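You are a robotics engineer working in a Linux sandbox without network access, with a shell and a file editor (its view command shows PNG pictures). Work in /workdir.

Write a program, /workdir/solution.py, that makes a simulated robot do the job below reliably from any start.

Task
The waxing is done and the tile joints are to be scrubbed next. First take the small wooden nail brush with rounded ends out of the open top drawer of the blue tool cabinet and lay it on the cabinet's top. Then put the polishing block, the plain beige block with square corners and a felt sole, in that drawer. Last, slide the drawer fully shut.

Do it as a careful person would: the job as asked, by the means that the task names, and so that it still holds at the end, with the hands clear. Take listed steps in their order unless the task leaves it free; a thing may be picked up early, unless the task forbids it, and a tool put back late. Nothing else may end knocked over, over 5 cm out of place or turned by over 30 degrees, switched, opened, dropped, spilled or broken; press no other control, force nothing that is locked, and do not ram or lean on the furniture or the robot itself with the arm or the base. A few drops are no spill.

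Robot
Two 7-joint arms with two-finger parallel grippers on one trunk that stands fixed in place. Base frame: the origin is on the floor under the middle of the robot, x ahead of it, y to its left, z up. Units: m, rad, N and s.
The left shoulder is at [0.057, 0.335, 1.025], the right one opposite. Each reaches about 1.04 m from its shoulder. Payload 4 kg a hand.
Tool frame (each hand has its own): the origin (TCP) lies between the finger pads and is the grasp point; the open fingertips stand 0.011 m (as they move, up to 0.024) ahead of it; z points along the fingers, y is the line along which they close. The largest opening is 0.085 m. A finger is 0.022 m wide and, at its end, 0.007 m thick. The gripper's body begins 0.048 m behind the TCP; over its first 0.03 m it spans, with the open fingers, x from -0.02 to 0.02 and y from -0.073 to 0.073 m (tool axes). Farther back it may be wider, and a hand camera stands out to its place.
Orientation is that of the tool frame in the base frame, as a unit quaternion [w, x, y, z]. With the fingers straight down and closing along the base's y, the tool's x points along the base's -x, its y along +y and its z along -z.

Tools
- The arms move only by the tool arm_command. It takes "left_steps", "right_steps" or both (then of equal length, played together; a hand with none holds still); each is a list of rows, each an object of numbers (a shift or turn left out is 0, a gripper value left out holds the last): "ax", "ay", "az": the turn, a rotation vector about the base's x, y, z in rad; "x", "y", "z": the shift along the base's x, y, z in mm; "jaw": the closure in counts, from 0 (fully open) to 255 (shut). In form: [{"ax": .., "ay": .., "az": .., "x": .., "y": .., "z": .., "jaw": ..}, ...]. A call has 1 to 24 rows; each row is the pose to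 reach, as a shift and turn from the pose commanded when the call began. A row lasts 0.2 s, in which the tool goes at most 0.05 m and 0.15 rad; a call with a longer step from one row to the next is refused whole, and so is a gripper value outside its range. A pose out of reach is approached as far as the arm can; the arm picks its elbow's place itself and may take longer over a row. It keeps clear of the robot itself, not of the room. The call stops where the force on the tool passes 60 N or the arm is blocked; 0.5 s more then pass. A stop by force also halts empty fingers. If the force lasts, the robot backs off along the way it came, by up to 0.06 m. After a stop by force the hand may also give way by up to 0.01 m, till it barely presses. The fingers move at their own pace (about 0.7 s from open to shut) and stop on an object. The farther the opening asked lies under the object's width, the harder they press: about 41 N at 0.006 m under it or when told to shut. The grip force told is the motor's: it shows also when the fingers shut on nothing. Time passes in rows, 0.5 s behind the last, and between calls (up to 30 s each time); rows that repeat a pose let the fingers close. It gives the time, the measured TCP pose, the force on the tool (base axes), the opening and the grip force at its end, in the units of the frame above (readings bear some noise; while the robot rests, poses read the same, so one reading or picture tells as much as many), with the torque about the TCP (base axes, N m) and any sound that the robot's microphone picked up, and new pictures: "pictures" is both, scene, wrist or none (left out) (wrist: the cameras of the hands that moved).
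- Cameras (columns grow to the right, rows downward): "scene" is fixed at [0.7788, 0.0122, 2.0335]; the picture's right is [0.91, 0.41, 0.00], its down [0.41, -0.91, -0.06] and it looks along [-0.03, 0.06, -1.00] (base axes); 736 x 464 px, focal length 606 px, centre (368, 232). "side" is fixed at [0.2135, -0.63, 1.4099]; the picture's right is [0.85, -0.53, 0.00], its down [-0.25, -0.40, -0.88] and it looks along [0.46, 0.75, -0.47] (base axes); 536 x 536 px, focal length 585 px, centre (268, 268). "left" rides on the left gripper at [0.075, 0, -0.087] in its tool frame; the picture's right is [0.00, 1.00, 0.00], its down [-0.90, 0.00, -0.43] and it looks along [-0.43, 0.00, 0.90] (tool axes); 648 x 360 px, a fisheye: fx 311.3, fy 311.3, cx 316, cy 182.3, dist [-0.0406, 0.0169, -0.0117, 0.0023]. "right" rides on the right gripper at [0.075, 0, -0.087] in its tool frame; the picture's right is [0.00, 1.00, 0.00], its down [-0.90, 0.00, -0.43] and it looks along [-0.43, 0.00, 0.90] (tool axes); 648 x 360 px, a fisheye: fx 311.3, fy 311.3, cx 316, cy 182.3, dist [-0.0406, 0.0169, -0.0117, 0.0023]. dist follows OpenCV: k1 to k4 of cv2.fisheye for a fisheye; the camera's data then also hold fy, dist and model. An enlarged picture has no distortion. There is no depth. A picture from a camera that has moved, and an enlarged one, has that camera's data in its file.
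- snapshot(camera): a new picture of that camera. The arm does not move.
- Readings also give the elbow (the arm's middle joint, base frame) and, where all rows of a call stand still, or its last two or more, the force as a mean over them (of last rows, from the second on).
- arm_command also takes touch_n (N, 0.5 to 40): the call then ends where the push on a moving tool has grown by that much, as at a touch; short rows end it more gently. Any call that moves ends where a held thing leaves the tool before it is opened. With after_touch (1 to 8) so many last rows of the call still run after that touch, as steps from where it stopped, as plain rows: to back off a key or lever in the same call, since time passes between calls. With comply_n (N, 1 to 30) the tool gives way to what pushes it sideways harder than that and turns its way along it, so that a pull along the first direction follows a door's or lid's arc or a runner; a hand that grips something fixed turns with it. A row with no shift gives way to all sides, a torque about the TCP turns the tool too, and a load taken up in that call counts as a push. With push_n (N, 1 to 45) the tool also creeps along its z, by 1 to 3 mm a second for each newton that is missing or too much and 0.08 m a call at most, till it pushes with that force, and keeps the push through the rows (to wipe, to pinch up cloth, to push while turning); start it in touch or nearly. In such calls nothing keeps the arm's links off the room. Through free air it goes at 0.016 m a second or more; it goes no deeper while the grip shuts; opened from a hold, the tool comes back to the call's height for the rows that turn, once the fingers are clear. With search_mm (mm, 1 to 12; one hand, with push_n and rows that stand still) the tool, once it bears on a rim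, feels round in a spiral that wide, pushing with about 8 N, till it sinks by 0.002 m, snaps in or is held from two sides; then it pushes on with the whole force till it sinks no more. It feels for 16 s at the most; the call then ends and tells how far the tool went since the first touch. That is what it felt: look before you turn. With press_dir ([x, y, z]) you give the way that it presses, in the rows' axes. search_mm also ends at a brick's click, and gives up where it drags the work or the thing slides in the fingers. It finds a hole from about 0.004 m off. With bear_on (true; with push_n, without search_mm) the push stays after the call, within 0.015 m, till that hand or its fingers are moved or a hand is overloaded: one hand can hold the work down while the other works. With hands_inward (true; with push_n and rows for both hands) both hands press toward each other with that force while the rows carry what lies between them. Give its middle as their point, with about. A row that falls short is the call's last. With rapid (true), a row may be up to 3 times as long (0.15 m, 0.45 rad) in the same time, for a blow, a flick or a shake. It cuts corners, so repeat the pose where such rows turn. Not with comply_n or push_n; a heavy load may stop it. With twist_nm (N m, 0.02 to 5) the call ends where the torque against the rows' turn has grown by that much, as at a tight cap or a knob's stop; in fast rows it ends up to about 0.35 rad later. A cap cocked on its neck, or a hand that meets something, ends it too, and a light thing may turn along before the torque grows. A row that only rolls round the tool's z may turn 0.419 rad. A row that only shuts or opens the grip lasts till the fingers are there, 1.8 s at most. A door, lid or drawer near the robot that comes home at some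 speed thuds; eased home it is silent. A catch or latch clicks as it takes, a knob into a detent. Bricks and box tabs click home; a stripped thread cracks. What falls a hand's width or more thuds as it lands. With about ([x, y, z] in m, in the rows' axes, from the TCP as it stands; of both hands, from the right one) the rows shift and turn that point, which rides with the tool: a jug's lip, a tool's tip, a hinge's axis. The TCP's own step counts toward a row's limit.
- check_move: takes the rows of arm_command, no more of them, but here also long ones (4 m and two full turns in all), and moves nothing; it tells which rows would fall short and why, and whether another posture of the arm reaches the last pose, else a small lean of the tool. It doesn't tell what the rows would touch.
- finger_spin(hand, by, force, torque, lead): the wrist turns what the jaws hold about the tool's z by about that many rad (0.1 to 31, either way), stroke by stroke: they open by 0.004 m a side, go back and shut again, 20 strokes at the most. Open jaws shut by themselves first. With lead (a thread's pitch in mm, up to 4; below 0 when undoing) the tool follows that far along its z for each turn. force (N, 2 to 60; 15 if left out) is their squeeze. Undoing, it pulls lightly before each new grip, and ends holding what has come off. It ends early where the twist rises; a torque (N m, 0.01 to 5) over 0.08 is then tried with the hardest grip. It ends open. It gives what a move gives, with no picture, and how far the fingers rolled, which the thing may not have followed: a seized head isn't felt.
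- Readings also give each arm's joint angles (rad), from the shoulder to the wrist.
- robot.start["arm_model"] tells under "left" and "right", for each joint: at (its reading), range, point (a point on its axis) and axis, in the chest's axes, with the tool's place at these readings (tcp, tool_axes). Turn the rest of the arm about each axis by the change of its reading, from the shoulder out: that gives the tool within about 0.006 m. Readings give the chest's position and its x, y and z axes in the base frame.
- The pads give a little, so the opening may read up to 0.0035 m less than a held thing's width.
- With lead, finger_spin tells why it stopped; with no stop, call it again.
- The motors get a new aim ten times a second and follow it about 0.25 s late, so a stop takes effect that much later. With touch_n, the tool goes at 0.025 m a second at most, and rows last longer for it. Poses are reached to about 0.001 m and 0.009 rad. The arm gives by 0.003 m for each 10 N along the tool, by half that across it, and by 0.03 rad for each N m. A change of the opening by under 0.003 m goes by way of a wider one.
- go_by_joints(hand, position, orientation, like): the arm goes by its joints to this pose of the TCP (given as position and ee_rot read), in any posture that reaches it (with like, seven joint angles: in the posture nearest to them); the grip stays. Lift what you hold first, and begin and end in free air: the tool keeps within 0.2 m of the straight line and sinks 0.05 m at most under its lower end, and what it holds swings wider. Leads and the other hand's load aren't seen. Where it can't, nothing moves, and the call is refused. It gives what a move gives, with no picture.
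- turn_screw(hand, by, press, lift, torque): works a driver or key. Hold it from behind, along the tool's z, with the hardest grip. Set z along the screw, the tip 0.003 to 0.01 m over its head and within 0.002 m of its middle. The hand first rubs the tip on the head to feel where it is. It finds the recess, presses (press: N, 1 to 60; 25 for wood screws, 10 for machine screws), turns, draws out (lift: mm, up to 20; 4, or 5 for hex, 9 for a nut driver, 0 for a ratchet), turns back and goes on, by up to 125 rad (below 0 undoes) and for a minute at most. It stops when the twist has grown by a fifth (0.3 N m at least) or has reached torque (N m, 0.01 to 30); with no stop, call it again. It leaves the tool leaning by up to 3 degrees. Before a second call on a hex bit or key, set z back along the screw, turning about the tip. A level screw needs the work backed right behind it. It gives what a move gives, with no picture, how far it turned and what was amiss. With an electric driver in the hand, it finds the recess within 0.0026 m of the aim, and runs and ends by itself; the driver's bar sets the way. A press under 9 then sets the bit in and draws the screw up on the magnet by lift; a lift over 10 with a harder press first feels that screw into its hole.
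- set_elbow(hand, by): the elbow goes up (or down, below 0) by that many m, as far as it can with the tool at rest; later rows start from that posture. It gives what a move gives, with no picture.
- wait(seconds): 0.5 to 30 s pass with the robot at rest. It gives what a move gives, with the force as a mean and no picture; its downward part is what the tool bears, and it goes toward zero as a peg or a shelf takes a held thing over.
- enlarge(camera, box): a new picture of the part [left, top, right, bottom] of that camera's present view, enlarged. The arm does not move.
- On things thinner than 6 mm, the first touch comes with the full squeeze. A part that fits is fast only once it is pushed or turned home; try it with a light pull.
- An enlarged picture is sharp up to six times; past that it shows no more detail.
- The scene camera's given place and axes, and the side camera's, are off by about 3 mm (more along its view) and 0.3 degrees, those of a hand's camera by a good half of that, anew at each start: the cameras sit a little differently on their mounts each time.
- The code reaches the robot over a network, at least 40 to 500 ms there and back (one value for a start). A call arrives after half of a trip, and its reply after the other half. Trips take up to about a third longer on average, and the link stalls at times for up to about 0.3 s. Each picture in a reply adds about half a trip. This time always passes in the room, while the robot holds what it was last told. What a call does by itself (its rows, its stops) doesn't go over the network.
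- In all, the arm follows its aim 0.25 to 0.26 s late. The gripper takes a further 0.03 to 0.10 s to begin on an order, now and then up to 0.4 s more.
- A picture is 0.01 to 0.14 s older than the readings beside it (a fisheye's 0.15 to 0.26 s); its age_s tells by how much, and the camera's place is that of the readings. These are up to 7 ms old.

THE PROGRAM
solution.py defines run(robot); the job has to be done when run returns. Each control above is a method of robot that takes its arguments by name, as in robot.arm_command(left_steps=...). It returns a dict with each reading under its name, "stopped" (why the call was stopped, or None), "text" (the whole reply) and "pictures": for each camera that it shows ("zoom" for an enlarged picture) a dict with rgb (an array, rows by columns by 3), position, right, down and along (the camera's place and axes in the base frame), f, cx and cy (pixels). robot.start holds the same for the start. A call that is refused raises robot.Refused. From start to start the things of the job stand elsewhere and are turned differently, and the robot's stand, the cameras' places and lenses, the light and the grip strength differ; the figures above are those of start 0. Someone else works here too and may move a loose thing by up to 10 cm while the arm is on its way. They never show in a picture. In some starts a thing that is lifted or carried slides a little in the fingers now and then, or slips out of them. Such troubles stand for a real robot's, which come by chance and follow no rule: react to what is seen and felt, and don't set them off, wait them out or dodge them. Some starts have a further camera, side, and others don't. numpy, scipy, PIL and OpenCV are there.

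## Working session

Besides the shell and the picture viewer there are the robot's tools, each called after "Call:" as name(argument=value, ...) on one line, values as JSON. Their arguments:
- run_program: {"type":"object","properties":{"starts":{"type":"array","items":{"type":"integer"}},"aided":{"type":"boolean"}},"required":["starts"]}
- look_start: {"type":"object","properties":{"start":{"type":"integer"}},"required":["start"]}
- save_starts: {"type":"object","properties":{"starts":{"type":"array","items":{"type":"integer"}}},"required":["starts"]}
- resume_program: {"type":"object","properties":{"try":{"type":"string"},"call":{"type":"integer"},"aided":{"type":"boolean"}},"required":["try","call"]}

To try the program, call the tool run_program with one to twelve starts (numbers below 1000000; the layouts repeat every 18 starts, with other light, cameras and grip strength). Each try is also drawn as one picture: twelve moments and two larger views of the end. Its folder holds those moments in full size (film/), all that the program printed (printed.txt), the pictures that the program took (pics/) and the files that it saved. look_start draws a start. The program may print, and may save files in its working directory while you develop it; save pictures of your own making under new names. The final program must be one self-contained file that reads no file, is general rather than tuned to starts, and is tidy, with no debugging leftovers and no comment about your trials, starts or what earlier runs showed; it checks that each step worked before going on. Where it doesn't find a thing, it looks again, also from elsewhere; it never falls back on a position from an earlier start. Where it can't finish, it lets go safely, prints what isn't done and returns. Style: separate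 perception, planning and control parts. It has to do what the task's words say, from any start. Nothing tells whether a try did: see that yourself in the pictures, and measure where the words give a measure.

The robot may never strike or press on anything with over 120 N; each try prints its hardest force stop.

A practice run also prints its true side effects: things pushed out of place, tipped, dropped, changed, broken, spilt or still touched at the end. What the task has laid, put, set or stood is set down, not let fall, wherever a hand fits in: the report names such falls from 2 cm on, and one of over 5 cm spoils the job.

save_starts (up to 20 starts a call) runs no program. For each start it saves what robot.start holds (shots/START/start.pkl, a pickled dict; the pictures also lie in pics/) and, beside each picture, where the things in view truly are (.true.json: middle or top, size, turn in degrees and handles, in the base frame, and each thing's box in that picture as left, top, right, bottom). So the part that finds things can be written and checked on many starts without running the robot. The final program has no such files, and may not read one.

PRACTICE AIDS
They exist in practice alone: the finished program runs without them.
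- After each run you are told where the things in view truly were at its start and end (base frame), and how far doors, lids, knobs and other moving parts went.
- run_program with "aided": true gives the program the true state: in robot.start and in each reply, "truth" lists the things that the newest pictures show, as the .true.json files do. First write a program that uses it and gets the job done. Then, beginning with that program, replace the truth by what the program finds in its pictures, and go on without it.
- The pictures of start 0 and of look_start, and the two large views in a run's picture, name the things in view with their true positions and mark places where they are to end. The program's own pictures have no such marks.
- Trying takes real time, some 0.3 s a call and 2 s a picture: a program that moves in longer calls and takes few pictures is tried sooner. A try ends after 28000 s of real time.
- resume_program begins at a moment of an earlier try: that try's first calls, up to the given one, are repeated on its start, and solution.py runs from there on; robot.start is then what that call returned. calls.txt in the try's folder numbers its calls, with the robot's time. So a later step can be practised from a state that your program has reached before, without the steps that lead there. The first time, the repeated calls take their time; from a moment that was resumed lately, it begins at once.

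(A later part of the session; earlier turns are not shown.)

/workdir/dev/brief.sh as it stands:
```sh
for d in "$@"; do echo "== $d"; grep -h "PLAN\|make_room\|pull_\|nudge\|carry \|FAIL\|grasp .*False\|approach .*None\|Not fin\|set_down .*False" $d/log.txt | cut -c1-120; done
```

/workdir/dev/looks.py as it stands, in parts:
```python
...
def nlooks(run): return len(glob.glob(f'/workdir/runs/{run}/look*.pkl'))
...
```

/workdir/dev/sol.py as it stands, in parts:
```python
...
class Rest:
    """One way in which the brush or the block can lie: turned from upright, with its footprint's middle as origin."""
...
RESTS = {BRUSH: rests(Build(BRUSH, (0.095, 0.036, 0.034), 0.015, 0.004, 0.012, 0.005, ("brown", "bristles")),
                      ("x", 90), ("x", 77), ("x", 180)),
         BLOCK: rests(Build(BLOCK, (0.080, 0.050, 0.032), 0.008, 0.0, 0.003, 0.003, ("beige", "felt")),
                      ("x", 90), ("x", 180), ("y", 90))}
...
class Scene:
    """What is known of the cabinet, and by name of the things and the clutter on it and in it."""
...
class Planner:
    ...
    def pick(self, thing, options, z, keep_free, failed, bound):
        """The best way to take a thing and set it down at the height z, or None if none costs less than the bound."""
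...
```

```bash
cd /workdir
sh dev/brief.sh runs/015_start10 | head -24; sh dev/brief.sh runs/015_start16 | head -24; sh dev/brief.sh runs/015_start1[1345] runs/015_start17
```

```text
== runs/015_start10
[34] PLAN 7.9s right c1.3 yaw67 sk10 t22 r9 ah3 z33 o61 -> [ 0.748 -0.23   0.993  0.152]
[64] approach 4s -> None
[68] PLAN 12.2s right c1.3 yaw39 sk-10 t15 r-9 ah2 z32 o59 -> [ 0.73  -0.232  0.993  0.153]
[91] approach 2s -> None
[94] PLAN 10.2s right c0.9 yaw40 sk-20 t15 r0 ah2 z29 o71 -> [ 0.73  -0.232  0.989  0.153]
[142] carry 1s -> True
[145] PLAN 3.7s right c2.2 yaw39 sk20 t7 r0 ah1 z37 o85 -> [ 0.511 -0.036  0.889  0.587]
[154] approach 3s -> None
[159] PLAN 7.0s left c4.9 yaw-12 sk-30 t45 r9 ah-14 z30 o85 -> [0.559 0.045 0.918 0.757]
[159] make_room 0s -> False
[210] nudge 37s -> True
[211] PLAN 1.5s NONE
[211] make_room 0s -> False
[258] nudge 41s -> True
[259] PLAN 1.4s NONE
[259] make_room 0s -> False
[306] nudge 39s -> True
[307] PLAN 1.5s NONE
[307] make_room 0s -> False
[354] nudge 36s -> True
[356] PLAN 1.7s NONE
[356] make_room 0s -> False
[402] nudge 44s -> True
== runs/015_start16
[35] PLAN 4.3s left c1.8 yaw-23 sk-0 t38 r0 ah5 z29 o61 -> [ 0.86   0.12   0.989 -0.612]
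[65] approach 4s -> None
[85] PLAN 3.7s left c3.2 yaw-39 sk-20 t38 r-9 ah5 z32 o71 -> [ 0.859  0.148  0.992 -0.228]
[132] carry 1s -> True
[136] PLAN 2.1s left c3.4 yaw140 sk30 t-53 r-9 ah-6 z49 o85 -> [0.539 0.212 0.901 1.048]
[150] approach 3s -> None
[167] PLAN 2.1s left c3.3 yaw140 sk30 t-53 r-9 ah-6 z38 o85 -> [0.539 0.212 0.89  1.048]
[181] approach 3s -> None
[198] PLAN 2.1s left c3.3 yaw140 sk30 t-53 r-9 ah-6 z38 o85 -> [0.539 0.212 0.89  1.048]
[212] approach 3s -> None
[228] PLAN 2.2s left c3.3 yaw140 sk30 t-53 r-9 ah-6 z38 o85 -> [0.539 0.212 0.89  1.048]
[242] approach 3s -> None
[259] PLAN 2.3s left c3.3 yaw140 sk30 t-53 r-9 ah-6 z38 o85 -> [0.539 0.212 0.89  1.048]
[273] approach 3s -> None
[290] PLAN 2.1s left c3.3 yaw140 sk30 t-53 r-9 ah-6 z38 o85 -> [0.539 0.212 0.89  1.048]
[304] approach 3s -> None
[320] PLAN 2.0s left c3.3 yaw140 sk30 t-53 r-9 ah-6 z38 o85 -> [0.539 0.212 0.89  1.048]
[334] approach 3s -> None
[350] PLAN 2.0s left c3.3 yaw140 sk30 t-53 r-9 ah-6 z38 o85 -> [0.539 0.212 0.89  1.048]
[364] approach 3s -> None
[381] PLAN 1.9s left c3.3 yaw140 sk30 t-53 r-9 ah-6 z38 o85 -> [0.539 0.212 0.89  1.048]
[395] approach 3s -> None
[411] PLAN 1.9s left c3.3 yaw140 sk30 t-53 r-9 ah-6 z38 o85 -> [0.539 0.212 0.89  1.048]
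== runs/015_start11
[37] PLAN 5.1s left c0.8 yaw48 sk-10 t22 r0 ah3 z29 o71 -> [0.78  0.407 0.989 0.101]
[92] carry 1s -> True
[96] PLAN 1.9s left c1.9 yaw-27 sk-30 t45 r0 ah6 z37 o85 -> [ 0.616  0.035  0.889 -0.496]
[110] approach 4s -> None
[127] PLAN 1.8s left c1.8 yaw-28 sk-30 t45 r0 ah6 z37 o85 -> [ 0.616  0.02   0.889 -0.516]
[144] approach 4s -> None
[162] PLAN 1.9s left c1.9 yaw-27 sk-30 t45 r0 ah6 z37 o85 -> [ 0.616  0.035  0.889 -0.496]
[180] approach 4s -> None
[199] PLAN 1.7s left c1.9 yaw-27 sk-30 t45 r0 ah6 z37 o85 -> [ 0.616  0.035  0.889 -0.496]
[216] approach 4s -> None
[233] PLAN 2.1s left c1.9 yaw-27 sk-30 t45 r0 ah6 z37 o85 -> [ 0.616  0.035  0.889 -0.496]
[279] carry 1s -> True
== runs/015_start13
[48] PLAN 5.2s left c0.5 yaw-63 sk0 t38 r0 ah5 z29 o61 -> [ 0.8   -0.014  0.989 -0.434]
[112] carry 1s -> True
[117] PLAN 1.2s left c1.7 yaw94 sk-10 t-53 r0 ah-6 z49 o85 -> [0.538 0.215 0.901 1.065]
[171] carry 1s -> True
== runs/015_start14
[42] PLAN 5.8s left c1.1 yaw-36 sk0 t38 r0 ah5 z40 o61 -> [ 0.766 -0.059  1.    -0.51 ]
    PLAY FAILED miss [ 0.929 -0.084 -4.843] stopped in row 7 (left hand): the held thing left the tool; the commanded po
[92] carry 1s -> False
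[94] PLAN 7.1s left c1.6 yaw-34 sk-0 t38 r9 ah5 z32 o61 -> [ 0.766 -0.059  0.992 -0.51 ]
[148] carry 1s -> True
[153] PLAN 5.1s right c1.7 yaw3 sk-0 t60 r0 ah18 z24 o85 -> [0.61  0.073 0.876 0.998]
    PLAY FAILED miss [171.152 -28.847   0.83 ] stopped in row 8 (right hand): the held thing left the tool; the commande
[209] carry 3s -> False
[211] PLAN 2.6s left c1.0 yaw-2 sk-10 t45 r0 ah6 z26 o85 -> [ 0.615  0.105  0.878 -0.394]
[277] carry 3s -> True
== runs/015_start15
[41] PLAN 3.2s left c0.5 yaw97 sk-0 t0 r0 ah0 z28 o71 -> [0.362 0.814 0.988 1.007]
[86] set_down 0s -> False
[106] carry 3s -> True
[112] PLAN 1.4s left c1.2 yaw50 sk0 t15 r-9 ah2 z32 o75 -> [0.514 0.415 0.884 0.174]
[159] carry 1s -> True
== runs/015_start17
[33] PLAN 3.4s right c0.4 yaw-51 sk0 t30 r0 ah4 z29 o71 -> [ 0.408 -0.567  0.989 -0.597]
[78] carry 1s -> True
[82] PLAN 2.0s right c2.5 yaw-151 sk-0 t0 r9 ah0 z30 o75 -> [ 0.275 -0.395  0.882 -0.297]
    PLAY FAILED miss [ 0.67  -1.921  1.166] stopped in row 6 (right hand): the held thing left the tool; the commanded p
[114] carry 1s -> False
[115] PLAN 6.0s right c0.8 yaw21 sk-0 t0 r0 ah0 z26 o85 -> [ 0.365 -0.382  0.878 -0.176]
    PLAY FAILED miss [-1.783 -0.302 -0.551] stopped in row 3 (right hand): the held thing left the tool; the commanded p
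[151] carry 0s -> False
[152] PLAN 4.9s right c0.8 yaw20 sk0 t0 r0 ah0 z26 o85 -> [ 0.365 -0.382  0.878 -0.176]
[191] carry 1s -> True
    PLAY FAILED miss [-0.363  5.489  0.888] None open 0.0001 q[ 0.164  0.459  0.155  1.742  0.436  1.004 -1.838] {}
    PLAY FAILED miss [-0.249 -6.1   -0.8  ] None open 0.0001 q[ 0.239  0.471  0.113  1.726  0.449  1.059 -1.951] {}
```

```bash
cd /workdir; tail -32 runs/015_start12/log.txt | cut -c1-200
```

```text
    jaws left 0.085 -> 0.0846 F[-0.7, -0.7, -0.3] grip 0.0
[109] look9 1.0s ['N0 [-0.028 -0.033  0.96 ] yaw-13.8 q1.00 ERR(0.6,-2.0,0.2)', 'P0 [-0.079 -0.17   0.96 ] yaw97.2 q1.00 ERR(0.9,-1.6,1.2)'] {}
[115] look10 1.4s ['N0 [-0.029 -0.033  0.96 ] yaw-13.7 q1.00 ERR(0.0,-2.0,0.3)', 'P0 [-0.001 -0.164  0.96 ] yaw96.6 q0.95 ERR(1.3,-1.4,-0.4)'] {}
[115] approach 3s -> None
[118] look11 1.1s ['N0 [-0.029 -0.033  0.96 ] yaw-13.7 q1.00 ERR(0.0,-2.0,0.3)', 'P0 [-0.001 -0.164  0.96 ] yaw96.6 q0.97 ERR(1.3,-1.5,-0.4)'] {}
[118] PLAN 0.8s NONE
[118] make_room 0s -> False
    jaws left 0.000 -> 0.0 F[0.5, 0.0, 0.4] grip 28.0
[148] look12 1.1s ['N0 [-0.028 -0.032  0.96 ] yaw-14.1 q1.00 ERR(0.4,-1.5,-0.1)', 'P0 [-0.001 -0.164  0.96 ] yaw96.6 q0.95 ERR(1.1,-1.7,-0.4)'] {}
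    feel False miss [-1.263  1.038  0.974] F[0.0, 0.2, 0.3]  open 0.0 
    feel False miss [0.644 0.125 0.874] F[0.1, 0.4, 0.4]  open 0.0 
    jaws left 0.085 -> 0.0847 F[0.0, 0.2, -0.5] grip 0.1
[165] nudge 18s -> True
[167] look13 2.6s ['N0 [-0.028 -0.032  0.96 ] yaw-14.0 q1.00 ERR(0.3,-1.8,-0.0)', 'P0 [ 0.025 -0.158  0.96 ] yaw120.4 q0.80 ERR(1.0,-2.3,0.4)'] {}
[167] PLAN 0.9s left c5.3 yaw-30 sk30 t60 r18 ah18 z32 o85 -> [ 0.662 -0.049  0.885 -0.925]
[167] make_room 0s -> False
[167] nudge 7s -> False
[182] look14 1.0s ['N0 [-0.028 -0.032  0.96 ] yaw-13.9 q1.00 ERR(0.2,-1.8,0.1)', 'P0 [ 0.025 -0.157  0.96 ] yaw120.6 q1.00 ERR(1.1,-1.6,0.6)'] {}
[187] look15 2.7s ['P0 [ 0.025 -0.157  0.96 ] yaw120.7 q1.00 ERR(0.4,-1.3,0.7)'] {}
[187] approach 4s -> left c5.3 yaw-29 sk30 t60 r18 ah18 z32 o85 -> [ 0.662 -0.049  0.885 -0.925]
    feel False miss [-0.198  0.764  0.588] F[0.4, 0.2, -0.2]  open 0.0847 
    jaws left 0.000 -> 0.0556 F[-1.1, 0.7, 4.1] grip 33.8
[196] grasp 0s -> True
    PLAY FAILED miss [ 0.055 -0.967 -6.153] None open 0.0535 q[ 0.283  1.126 -0.175  0.565  0.251  0.387  0.257] {}
[199] look16 2.9s ['N1 [-0.029 -0.032  0.96 ] yaw166.1 q0.83 ERR(-0.2,-1.8,0.1)'] {}
    feel True miss [-0.276  0.11  26.659] F[1.0, -0.4, -0.7] stopped in row 7 (left hand): touch open 0.0534 
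    feel True miss [ 0.124 -0.19  14.459] F[-0.5, -0.1, 1.4] stopped in row 7 (left hand): touch open 0.0534 
[216] set_down 0s -> False
[218] look17 1.5s ['N0 [-0.028 -0.033  0.96 ] yaw166.1 q1.00 ERR(0.2,-2.1,0.1)'] {}
Not finished, as there is no way to set the polishing block down: the polishing block is not in the drawer; the drawer is not shut.
    feel True miss [-0.9 -2.3 47.8] F[0.0, -1.3, 0.9] stopped in row 6 (left hand): touch open 0.0534 
    jaws left 0.085 -> 0.085 F[0.7, 0.3, 0.7] grip 0.1
```

```bash
cd /workdir; grep -n "" runs/015_start16/log.txt | sed -n 22,40p | cut -c1-260; echo; grep -n "" runs/015_start11/log.txt | sed -n 18,32p | cut -c1-260; echo;  grep -n "" runs/015_start10/log.txt | sed -n 5,52p | cut -c1-220
```

```text
22:    jaws left 0.071 -> 0.0702 F[0.1, 1.2, -1.3] grip 0.0
23:[132] set_down 0s -> True
24:[132] carry 1s -> True
25:[133] look11 1.0s ['N0 [-0.048 -0.002  0.96 ] yaw-13.6 q1.00 ERR(-0.0,-0.7,0.4)', 'P0 [-0.002 -0.161  0.96 ] yaw110.0 q1.00 ERR(-1.3,-2.1,-0.0)'] {}
26:[136] look12 1.1s ['N0 [-0.048 -0.002  0.96 ] yaw-13.6 q1.00 ERR(-0.1,-0.8,0.4)', 'P0 [-0.001 -0.161  0.96 ] yaw109.9 q1.00 ERR(-1.3,-2.1,-0.1)'] {}
27:[136] PLAN 2.1s left c3.4 yaw140 sk30 t-53 r-9 ah-6 z49 o85 -> [0.539 0.212 0.901 1.048]
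28:    jaws left 0.085 -> 0.0852 F[0.6, 0.2, 0.6] grip 0.1
29:[150] look13 2.8s ['N0 [-0.05  -0.004  0.96 ] yaw-14.1 q0.90 ERR(-1.5,-2.8,-0.1)'] {}
30:[150] approach 3s -> None
31:[155] look14 2.9s ['N0 [-0.05  -0.004  0.96 ] yaw-14.1 q0.90 ERR(-1.5,-2.8,-0.1)'] {}
32:[167] look15 1.0s ['N0 [-0.05  -0.005  0.96 ] yaw-13.8 q1.00 ERR(-1.7,-4.1,0.2)', 'P0 [-0.002 -0.163  0.96 ] yaw110.2 q0.93 ERR(-2.0,-3.5,0.2)'] {}
33:[167] PLAN 2.1s left c3.3 yaw140 sk30 t-53 r-9 ah-6 z38 o85 -> [0.539 0.212 0.89  1.048]
34:[181] look16 2.8s ['N0 [-0.05  -0.004  0.96 ] yaw-13.4 q1.00 ERR(-1.7,-3.2,0.6)'] {}
35:[181] approach 3s -> None
36:[185] look17 2.8s ['N0 [-0.05  -0.004  0.96 ] yaw-13.4 q1.00 ERR(-1.7,-3.2,0.6)'] {}
37:[198] look18 1.0s ['N0 [-0.05  -0.005  0.96 ] yaw-13.8 q1.00 ERR(-1.7,-4.1,0.2)', 'P0 [-0.002 -0.163  0.96 ] yaw110.2 q0.94 ERR(-2.1,-3.5,0.2)'] {}
38:[198] PLAN 2.1s left c3.3 yaw140 sk30 t-53 r-9 ah-6 z38 o85 -> [0.539 0.212 0.89  1.048]
39:[212] look19 2.5s ['N0 [-0.05  -0.004  0.96 ] yaw-13.5 q1.00 ERR(-1.8,-3.1,0.5)'] {}
40:[212] approach 3s -> None

18:[92] carry 1s -> True
19:[94] look7 1.0s ['N0 [-0.136  0.255  0.96 ] yaw5.4 q1.00 ERR(0.6,1.0,0.4)', 'P0 [-0.048 -0.162  0.96 ] yaw3.1 q1.00 ERR(-0.5,2.8,0.1)'] {}
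20:[96] look8 1.1s ['N0 [-0.136  0.255  0.96 ] yaw5.5 q1.00 ERR(0.6,0.9,0.5)', 'P0 [-0.048 -0.162  0.96 ] yaw3.1 q1.00 ERR(-0.5,2.8,0.1)'] {}
21:[96] PLAN 1.9s left c1.9 yaw-27 sk-30 t45 r0 ah6 z37 o85 -> [ 0.616  0.035  0.889 -0.496]
22:    jaws left 0.085 -> 0.0845 F[-0.1, 0.2, 0.5] grip 0.0
23:[105] look9 1.0s ['N0 [-0.137  0.257  0.96 ] yaw4.0 q1.00 ERR(0.4,3.0,-1.0)', 'P0 [-0.046 -0.165  0.96 ] yaw3.3 q1.00 ERR(2.2,-0.6,0.3)'] {}
24:[110] look10 2.6s ['N0 [-0.137  0.257  0.96 ] yaw4.1 q1.00 ERR(0.3,3.1,-0.9)'] {}
25:[110] approach 4s -> None
26:[114] look11 2.6s ['N0 [-0.137  0.257  0.96 ] yaw4.2 q1.00 ERR(0.3,3.1,-0.8)'] {}
27:[127] look12 0.9s ['N0 [-0.137  0.257  0.96 ] yaw5.0 q1.00 ERR(0.3,2.9,-0.0)', 'P0 [-0.047 -0.162  0.96 ] yaw1.5 q0.93 ERR(0.4,2.2,-1.5)'] {}
28:[127] PLAN 1.8s left c1.8 yaw-28 sk-30 t45 r0 ah6 z37 o85 -> [ 0.616  0.02   0.889 -0.516]
29:[139] look13 1.0s ['N0 [-0.137  0.257  0.96 ] yaw3.9 q1.00 ERR(0.3,3.0,-1.1)', 'P0 [-0.046 -0.165  0.96 ] yaw2.9 q1.00 ERR(2.3,-0.5,-0.1)'] {}
30:[144] look14 2.5s ['N0 [-0.137  0.257  0.96 ] yaw4.0 q1.00 ERR(0.3,3.0,-1.0)'] {}
31:[144] approach 4s -> None
32:[148] look15 2.7s ['N0 [-0.137  0.257  0.96 ] yaw4.1 q1.00 ERR(0.4,3.0,-0.9)'] {}

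5:[34] look3 0.9s ['N0 [-0.392 -0.179  0.852] yaw56.7 q1.00 ERR(-1.3,-0.6,-1.3)', 'P0 [-0.182 -0.164  0.96 ] yaw19.4 q1.00 ERR(2.7,0.2,0.4)'] {}
6:[34] PLAN 7.9s right c1.3 yaw67 sk10 t22 r9 ah3 z33 o61 -> [ 0.748 -0.23   0.993  0.152]
7:    jaws right 0.061 -> 0.0607 F[0.4, 0.5, -0.4] grip 0.2
8:[58] look4 1.1s ['N0 [-0.392 -0.178  0.852] yaw58.2 q1.00 ERR(-0.9,0.1,0.2)', 'P0 [-0.182 -0.164  0.96 ] yaw19.6 q0.97 ERR(2.0,0.3,0.6)'] {}
9:[64] look5 3.1s ['P0 [-0.182 -0.163  0.96 ] yaw19.5 q1.00 ERR(2.6,0.4,0.5)'] {}
10:[64] approach 4s -> None
11:[68] look6 3.1s ['N1 [-0.302 -0.237  0.852] yaw228.7 q0.93 ERR(11.0,-11.0,-11.3)', 'P0 [-0.182 -0.163  0.96 ] yaw19.5 q1.00 ERR(2.6,0.4,0.5)'] {}
12:[68] PLAN 12.2s right c1.3 yaw39 sk-10 t15 r-9 ah2 z32 o59 -> [ 0.73  -0.232  0.993  0.153]
13:[91] look7 1.5s ['N0 [-0.318 -0.237  0.852] yaw59.6 q1.00 ERR(-0.7,0.1,-0.4)', 'P0 [-0.183 -0.164  0.96 ] yaw19.4 q1.00 ERR(1.0,1.2,0.4)'] {}
14:[91] approach 2s -> None
15:[94] look8 1.0s ['N0 [-0.318 -0.237  0.852] yaw59.7 q1.00 ERR(-0.6,0.1,-0.3)', 'P0 [-0.183 -0.164  0.96 ] yaw19.5 q1.00 ERR(1.0,1.2,0.5)'] {}
16:[94] PLAN 10.2s right c0.9 yaw40 sk-20 t15 r0 ah2 z29 o71 -> [ 0.73  -0.232  0.989  0.153]
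17:    jaws right 0.071 -> 0.0703 F[-0.9, -0.1, -0.4] grip 0.1
18:[109] look9 1.0s ['N0 [-0.318 -0.237  0.852] yaw60.4 q1.00 ERR(-0.6,0.1,0.4)', 'P0 [-0.184 -0.164  0.96 ] yaw19.6 q1.00 ERR(0.9,1.2,0.6)'] {}
19:[114] look10 1.0s ['N0 [-0.319 -0.237  0.852] yaw60.2 q0.94 ERR(-1.6,1.1,0.2)', 'P0 [-0.182 -0.163  0.96 ] yaw19.4 q1.00 ERR(2.7,0.4,0.4)'] {}
20:[116] approach 2s -> right c0.9 yaw40 sk-20 t15 r0 ah2 z29 o71 -> [ 0.73  -0.232  0.989  0.153]
21:    feel False miss [-0.996  0.782 -0.309] F[-0.2, -0.1, -0.3]  open 0.07 
22:    jaws right 0.000 -> 0.0356 F[0.5, -0.1, 0.0] grip 29.0
23:[121] grasp 0s -> True
24:[124] look11 1.0s ['P0 [-0.182 -0.163  0.96 ] yaw19.4 q1.00 ERR(2.6,0.5,0.4)'] {}
25:    feel True miss [ 0.475  0.581 16.691] F[-1.4, -0.5, -0.4] stopped in row 10 (right hand): touch open 0.036 
26:    feel False miss [0.875 0.081 3.991] F[-0.5, 1.6, 4.7]  open 0.036 
27:    jaws right 0.071 -> 0.0705 F[0.9, -0.3, 0.1] grip 0.1
28:[142] set_down 0s -> True
29:[142] carry 1s -> True
30:[143] look12 1.0s ['N0 [-0.039 -0.148  0.96 ] yaw9.1 q1.00 ERR(1.0,0.4,0.1)', 'P0 [-0.186 -0.168  0.96 ] yaw18.9 q0.98 ERR(-2.9,0.2,-0.1)'] {}
31:[145] look13 1.1s ['N0 [-0.039 -0.148  0.96 ] yaw9.1 q1.00 ERR(1.0,0.3,0.1)', 'P0 [-0.186 -0.167  0.96 ] yaw19.0 q0.98 ERR(-2.7,0.4,-0.0)'] {}
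32:[145] PLAN 3.7s right c2.2 yaw39 sk20 t7 r0 ah1 z37 o85 -> [ 0.511 -0.036  0.889  0.587]
33:    jaws right 0.085 -> 0.0846 F[0.1, -0.8, 0.3] grip 0.1
34:[154] look14 2.7s ['N0 [-0.038 -0.149  0.96 ] yaw8.8 q1.00 ERR(1.0,0.1,-0.2)', 'P2 [-0.186 -0.165  0.96 ] yaw18.5 q0.66 ERR(-1.5,2.0,-0.5)'] {}
35:[154] approach 3s -> None
36:[159] look15 3.0s ['N0 [-0.038 -0.149  0.96 ] yaw8.7 q1.00 ERR(1.0,0.1,-0.3)', 'P2 [-0.186 -0.165  0.96 ] yaw18.5 q0.66 ERR(-1.4,2.0,-0.5)'] {}
37:[159] PLAN 7.0s left c4.9 yaw-12 sk-30 t45 r9 ah-14 z30 o85 -> [0.559 0.045 0.918 0.757]
38:[159] make_room 0s -> False
39:    jaws right 0.000 -> 0.0 F[0.7, -0.1, -1.4] grip 21.1
40:[194] look16 1.5s ['N0 [-0.039 -0.148  0.96 ] yaw9.0 q1.00 ERR(0.9,0.5,-0.0)', 'P0 [-0.183 -0.164  0.96 ] yaw19.3 q0.97 ERR(1.7,0.6,0.3)'] {}
41:    feel False miss [ 1.449 -0.031 -1.357] F[-0.8, -0.2, -0.2]  open 0.0 
42:    feel True miss [ 9.547 -7.681  1.043] F[2.0, -0.8, 0.7] stopped in row 21 (right hand): touch open 0.0 
43:    jaws right 0.085 -> 0.0844 F[-0.6, 0.6, -0.7] grip 0.0
44:[210] nudge 37s -> True
45:[211] look17 1.1s ['N0 [-0.039 -0.148  0.96 ] yaw8.9 q1.00 ERR(0.9,0.4,-0.1)', 'P0 [-0.199 -0.157  0.96 ] yaw45.4 q0.97 ERR(-1.4,-0.5,0.4)'] {}
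46:[211] PLAN 1.5s NONE
47:[211] make_room 0s -> False
48:    jaws right 0.000 -> 0.0003 F[-0.1, 1.3, -0.3] grip 23.6
49:[245] look18 1.0s ['N0 [-0.039 -0.148  0.96 ] yaw9.0 q1.00 ERR(0.9,0.5,0.0)', 'P0 [-0.197 -0.153  0.96 ] yaw45.4 q1.00 ERR(2.9,0.2,0.4)'] {}
50:    feel False miss [ 3.14   1.799 -0.957] F[-0.4, 0.4, 0.7]  open 0.0003 
51:    feel True miss [ 25.496 -21.348   2.543] F[1.8, -1.6, 1.7] stopped in row 10 (right hand): touch open 0.0003 
52:    jaws right 0.085 -> 0.0848 F[0.5, 0.0, 0.4] grip 0.0
```

```bash
cd /workdir; cat dev/crop.py; cat dev/t_dbg.py; cat dev/t_looks.py; cat dev/looks.py
```

```text
from looks import *
TN={'n':('nail brush',S.BRUSH),'p':('felt polishing block',S.BLOCK)}
ims=[]
for a in sys.argv[1:]:
    run,n,k=a.split(':'); run=os.path.basename(glob.glob('/workdir/runs/'+run)[0])
    sc,views,d=getlook(run,int(n)); g=d['truth'][TN[k[0]][0]]; th=S.find_things([x for x in S.RESTS if x not in d['holding']],sc,views).get(TN[k[0]][1])
    c=np.array(g['centre']) if len(k)==1 else th.foot
    for V in views:
        p=V.project(c); r=int(0.075*V.focal[0]/np.linalg.norm(V.eye-c))
        if not (0<p[0]<V.bgr.shape[1] and 0<p[1]<V.bgr.shape[0]): continue
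        im=shown(V); im=cv2.resize(cv2.getRectSubPix(im,(2*r,2*r),(float(p[0]),float(p[1]))),(240,240),interpolation=cv2.INTER_CUBIC)
        if th:
            for pts,col in((th.rest.body,(0,255,0)),(th.rest.sole,(255,128,0))):
                px=(V.project(th.foot+S.turned(pts,th.yaw))-p)*120/r+119.5
                for q in S.cv2.convexHull(px.astype(np.float32))[:,0]: cv2.circle(im,(int(q[0]),int(q[1])),1,col,-1)
        cv2.putText(im,f'{run[-2:]}-{n} t{g["tilt"]} '+(f'r{S.RESTS[th.name].index(th.rest)} {th.quality:.2f}' if th else ''),(3,15),0,.5,(0,255,255),1); ims.append(im)
tile(ims,6,'dev/m0.png')
from looks import *
np.set_printoptions(precision=2)
TN={'n':('nail brush',S.BRUSH),'p':('felt polishing block',S.BLOCK)}
ims=[]
for a in sys.argv[1:]:
    run,n,k,ri=a.split(':'); sc,views,d=getlook(run,int(n)); g=d['truth'][TN[k][0]]; rest=S.RESTS[TN[k][1]][int(ri)]
    t0=S.Thing(rest,*g['centre'][:2],.852 if g['centre'][2]<.93 else .96,np.radians(g['yaw'])); bl=sc.blinds(t0)
    th=S.fit_thing(t0,views,bl); print(a,'joint',(th.foot-t0.foot)[:2]*1000,np.degrees(th.yaw-t0.yaw).round(1),round(th.quality,2),end=' | ')
    for V in views:
        o=S.fit_thing(t0,[V],bl); ar,ag=S.colour_match(o,V,bl); print((o.foot-t0.foot)[:2]*1000,np.degrees(o.yaw-t0.yaw).round(1),round(o.quality,2),f'col {ag/(ar+1e-9):.2f}',end=' | ')
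        c=np.array(g['centre']); p=V.project(c); r=int(0.075*V.focal[0]/np.linalg.norm(V.eye-c))
        im=cv2.resize(cv2.getRectSubPix(shown(V),(2*r,2*r),(float(p[0]),float(p[1]))),(300,300),interpolation=cv2.INTER_CUBIC)
        vals=np.array([th.x,th.y,th.yaw,th.z]); pairs,pl=S.silhouette(rest.body,S.by_place)(vals,V); P=pl(vals,pairs); ok=V.sees(P,bl).all(1)
        for q,v in zip((V.project(P[:,0])-p)*150/r+149.5,ok): cv2.circle(im,(int(q[0]),int(q[1])),1,(0,255,0) if v else (0,0,255),-1)
        ims.append(im)
    print()
tile(ims,4,'dev/m0.png')
from looks import *
import multiprocessing as mp
TN={S.BRUSH:'nail brush',S.BLOCK:'felt polishing block'}
def one(a):
    run,n=a; sc,views,d=getlook(run,n); t=time.time(); names=[k for k in S.RESTS if k not in d['holding']]
    f=S.find_things(names,sc,views); out=[]
    for k in names:
        g=d['truth'].get(TN[k]); th=f.get(k)
        if not g: continue
        if th is None: out.append((k,None,g)); continue
        e=(1000*(th.x-g['centre'][0]),1000*(th.y-g['centre'][1]),np.degrees(S.wrap(th.yaw-np.radians(g['yaw']),np.pi)))
        out.append((k,(S.RESTS[k].index(th.rest),th.quality,*e),g))
    return run,n,len(views),out,time.time()-t
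if __name__=='__main__':
    runs=[os.path.basename(p) for a in sys.argv[1:] for p in sorted(glob.glob('/workdir/runs/'+a))]
    jobs=[(r,n) for r in runs for n in range(1,nlooks(r)+1)]; N=0;T=[];ST={}
    for run,n,nv,out,t in mp.Pool(2).imap(one,jobs):
        T.append(t)
        for k,r,g in out:
            N+=1
            tr=0 if g['tilt']<5 else (3 if k==S.BRUSH else 2) if g['tilt']>170 else 3 if g['foot_top_z'][1]-g['foot_top_z'][0]>.07 else 1
            if r: ST.setdefault((k[:4],tr),[]).append((r[1],np.hypot(r[2],r[3]),abs(r[4])))
            if r is None or (r[0]!=tr and not(k==S.BRUSH and tr==1 and r[0]==2)) or np.hypot(r[2],r[3])>(8 if n>1 else 14) or abs(r[4])>4.5 or r[1]<.7:
                print(run,n,nv,k[:4],'tilt',g['tilt'],'z',g['centre'][2],'none' if r is None else 'r%d q%.2f (%.1f %.1f %.1f)'%r)
    print(N,np.mean(T),max(T)); np.set_printoptions(precision=2)
    for k in sorted(ST): a=np.array(ST[k]); print(k,len(a),'q',np.percentile(a[:,0],[5,50]),'pos',np.percentile(a[:,1],[50,95]),'yaw',np.percentile(a[:,2],[50,95]))
from t_perc import *
import os
def getlook(run,n):
    d=pickle.load(open(f'/workdir/runs/{run}/look{n:02d}.pkl','rb'))
    th={n:S.Thing(S.RESTS[n][0 if isinstance(t[0],str) else t[0]],*t[1:]) for n,t in d['things'].items()}
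    sc=S.Scene(S.Cabinet(*d['cab']),d['clutter'],th); views=[]
    for p,b in d['views']:
        p=dict(p,rgb=cv2.imdecode(p['rgb'],1)); V=S.View(p,b); V.balance(sc.cabinet); V.bgr=p['rgb'][:,:,::-1].copy(); views.append(V)
    return sc,views,d
def nlooks(run): return len(glob.glob(f'/workdir/runs/{run}/look*.pkl'))
def shown(V,boxes=(),mask=True):
    im=V.bgr.copy()
    if mask: im[V.clear<.5]=(im[V.clear<.5]*[1,.6,1]+[25,0,25]).clip(0,255)
    for b in boxes: draw(im,V,b)
    return im
if __name__=='__main__':
    ims=[]
    for n in sys.argv[2:]:
        sc,views,d=getlook(sys.argv[1],int(n))
        for V in views:
            im=shown(V,sc.loose()); cv2.putText(im,n,(5,20),0,.7,(0,255,255),2); ims.append(im)
    tile(ims,2,'dev/m0.png')
```

```bash
cd /workdir; python - <<'EOF'
p='dev/looks.py'; s=open(p).read()
s=s.replace("    sc=S.Scene(S.Cabinet","    for n,rv in d.get('turns',{}).items(): th[n]=S.replace(th[n],rest=S.Rest(th[n].rest.build,S.Rotation.from_rotvec(rv)))\n    sc=S.Scene(S.Cabinet",1)
s=s.replace("def nlooks(run)","def ri(t): return int(np.argmin([abs(r.up[2]-t.rest.up[2])+abs(r.size[2]-t.rest.size[2])*50 for r in S.RESTS[t.name]]))\ndef nlooks(run)")
open(p,'w').write(s)
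for p in ('dev/crop.py','dev/t_looks.py'):
    s=open(p).read()
    s=s.replace("S.RESTS[th.name].index(th.rest)","ri(th)").replace("S.RESTS[k].index(th.rest)","ri(th)")
    open(p,'w').write(s)
EOF
export OMP_NUM_THREADS=1; cd dev; python looks.py 015_start16 13; cp m0.png a1.png; python looks.py 015_start11 10; cp m0.png a2.png; python looks.py 015_start10 14 5; cp m0.png a3.png; python - <<'EOF'
import cv2,numpy as np
ims=[cv2.imread(f'a{k}.png') for k in (1,2,3)]
w=max(i.shape[1] for i in ims); cv2.imwrite('m1.png',np.vstack([np.pad(i,((0,0),(0,w-i.shape[1]),(0,0))) for i in ims]))
EOF
python t_dbg.py 015_start16:13:p:0 015_start11:10:p:0 015_start10:14:p:0 015_start10:5:n:0
```

```text
015_start16:13:p:0 joint [-2.   -3.03] -0.1 0.54 | [-2.   -3.03] -0.1 1.0 col 0.99 | [-4.22 -2.18] -0.6 0.07 col 0.34 | 
015_start11:10:p:0 joint [ 1.84 -0.66] 0.1 0.55 | [0. 0.] 0.0 0.0 col 0.00 | [ 1.84 -0.66] 0.1 0.55 col 0.60 | 
015_start10:14:p:0 joint [-4.5  -2.18] 0.0 0.34 | [-4.5  -2.18] 0.1 1.0 col 0.98 | [-1.64  1.51] 0.1 0.0 col 0.01 | 
015_start10:5:n:0 joint [ 0.87 17.23] -9.0 0.5 | [ 0.67 17.35] -9.4 0.36 col 0.73 | [-0.56  4.95] 2.2 0.2 col 0.84 | 
```

View /workdir/dev/m1.png

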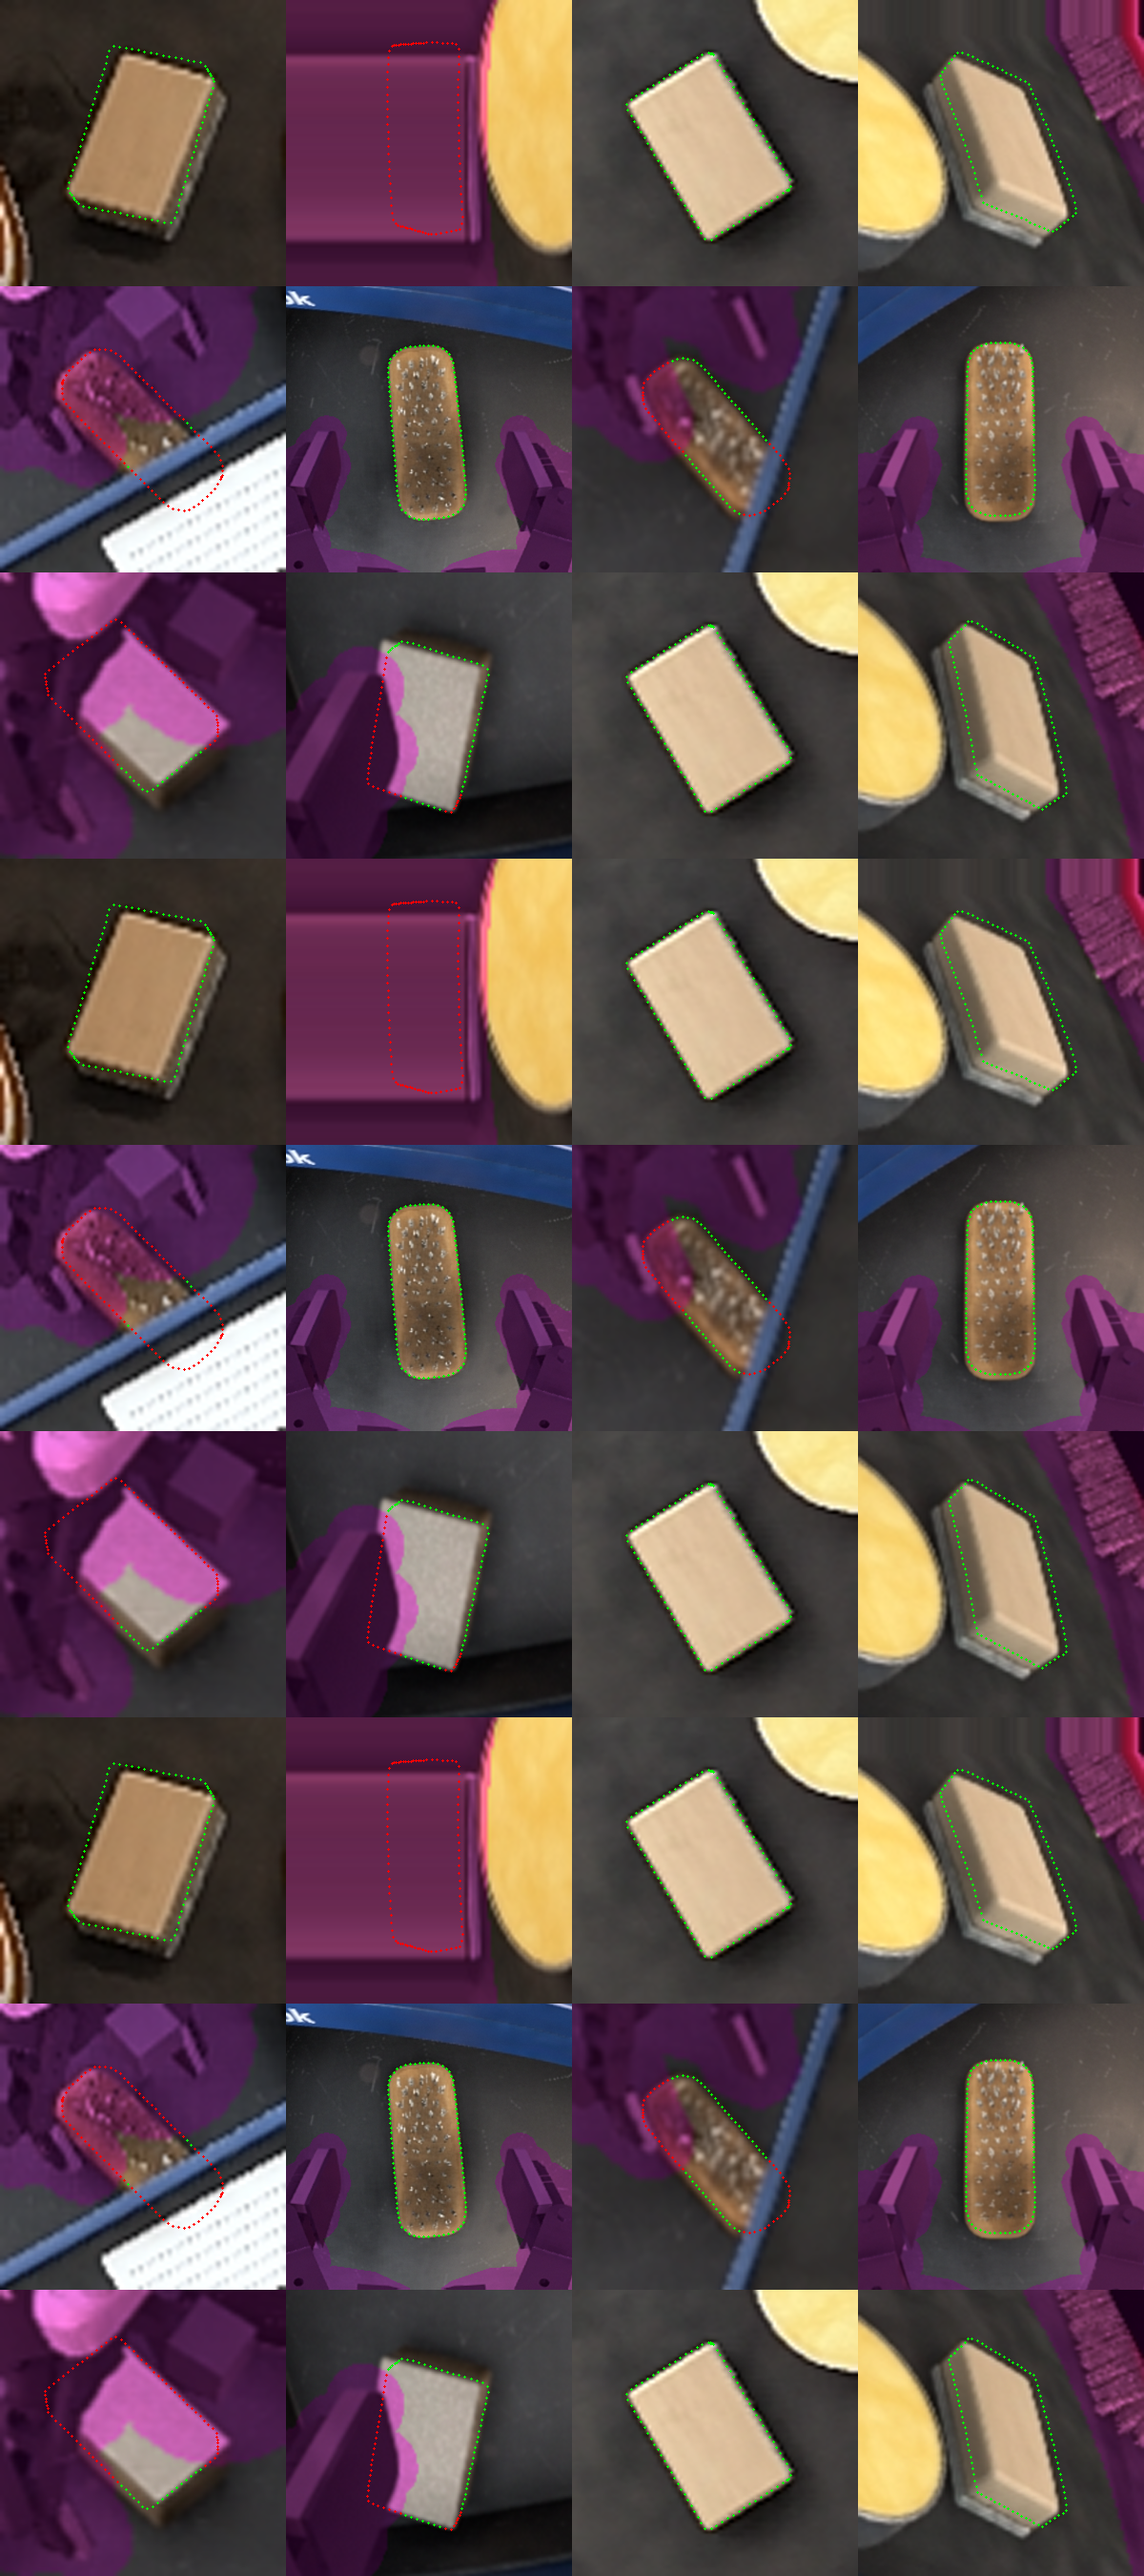

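```bash
cd /workdir; export OMP_NUM_THREADS=1; rm -f dev/a?.png dev/m1.png; python dev/t_dbg.py 015_start16:13:p:0 015_start11:10:p:0 015_start10:14:p:0 015_start10:5:n:0 >/dev/null
```

```text
(no output)
```

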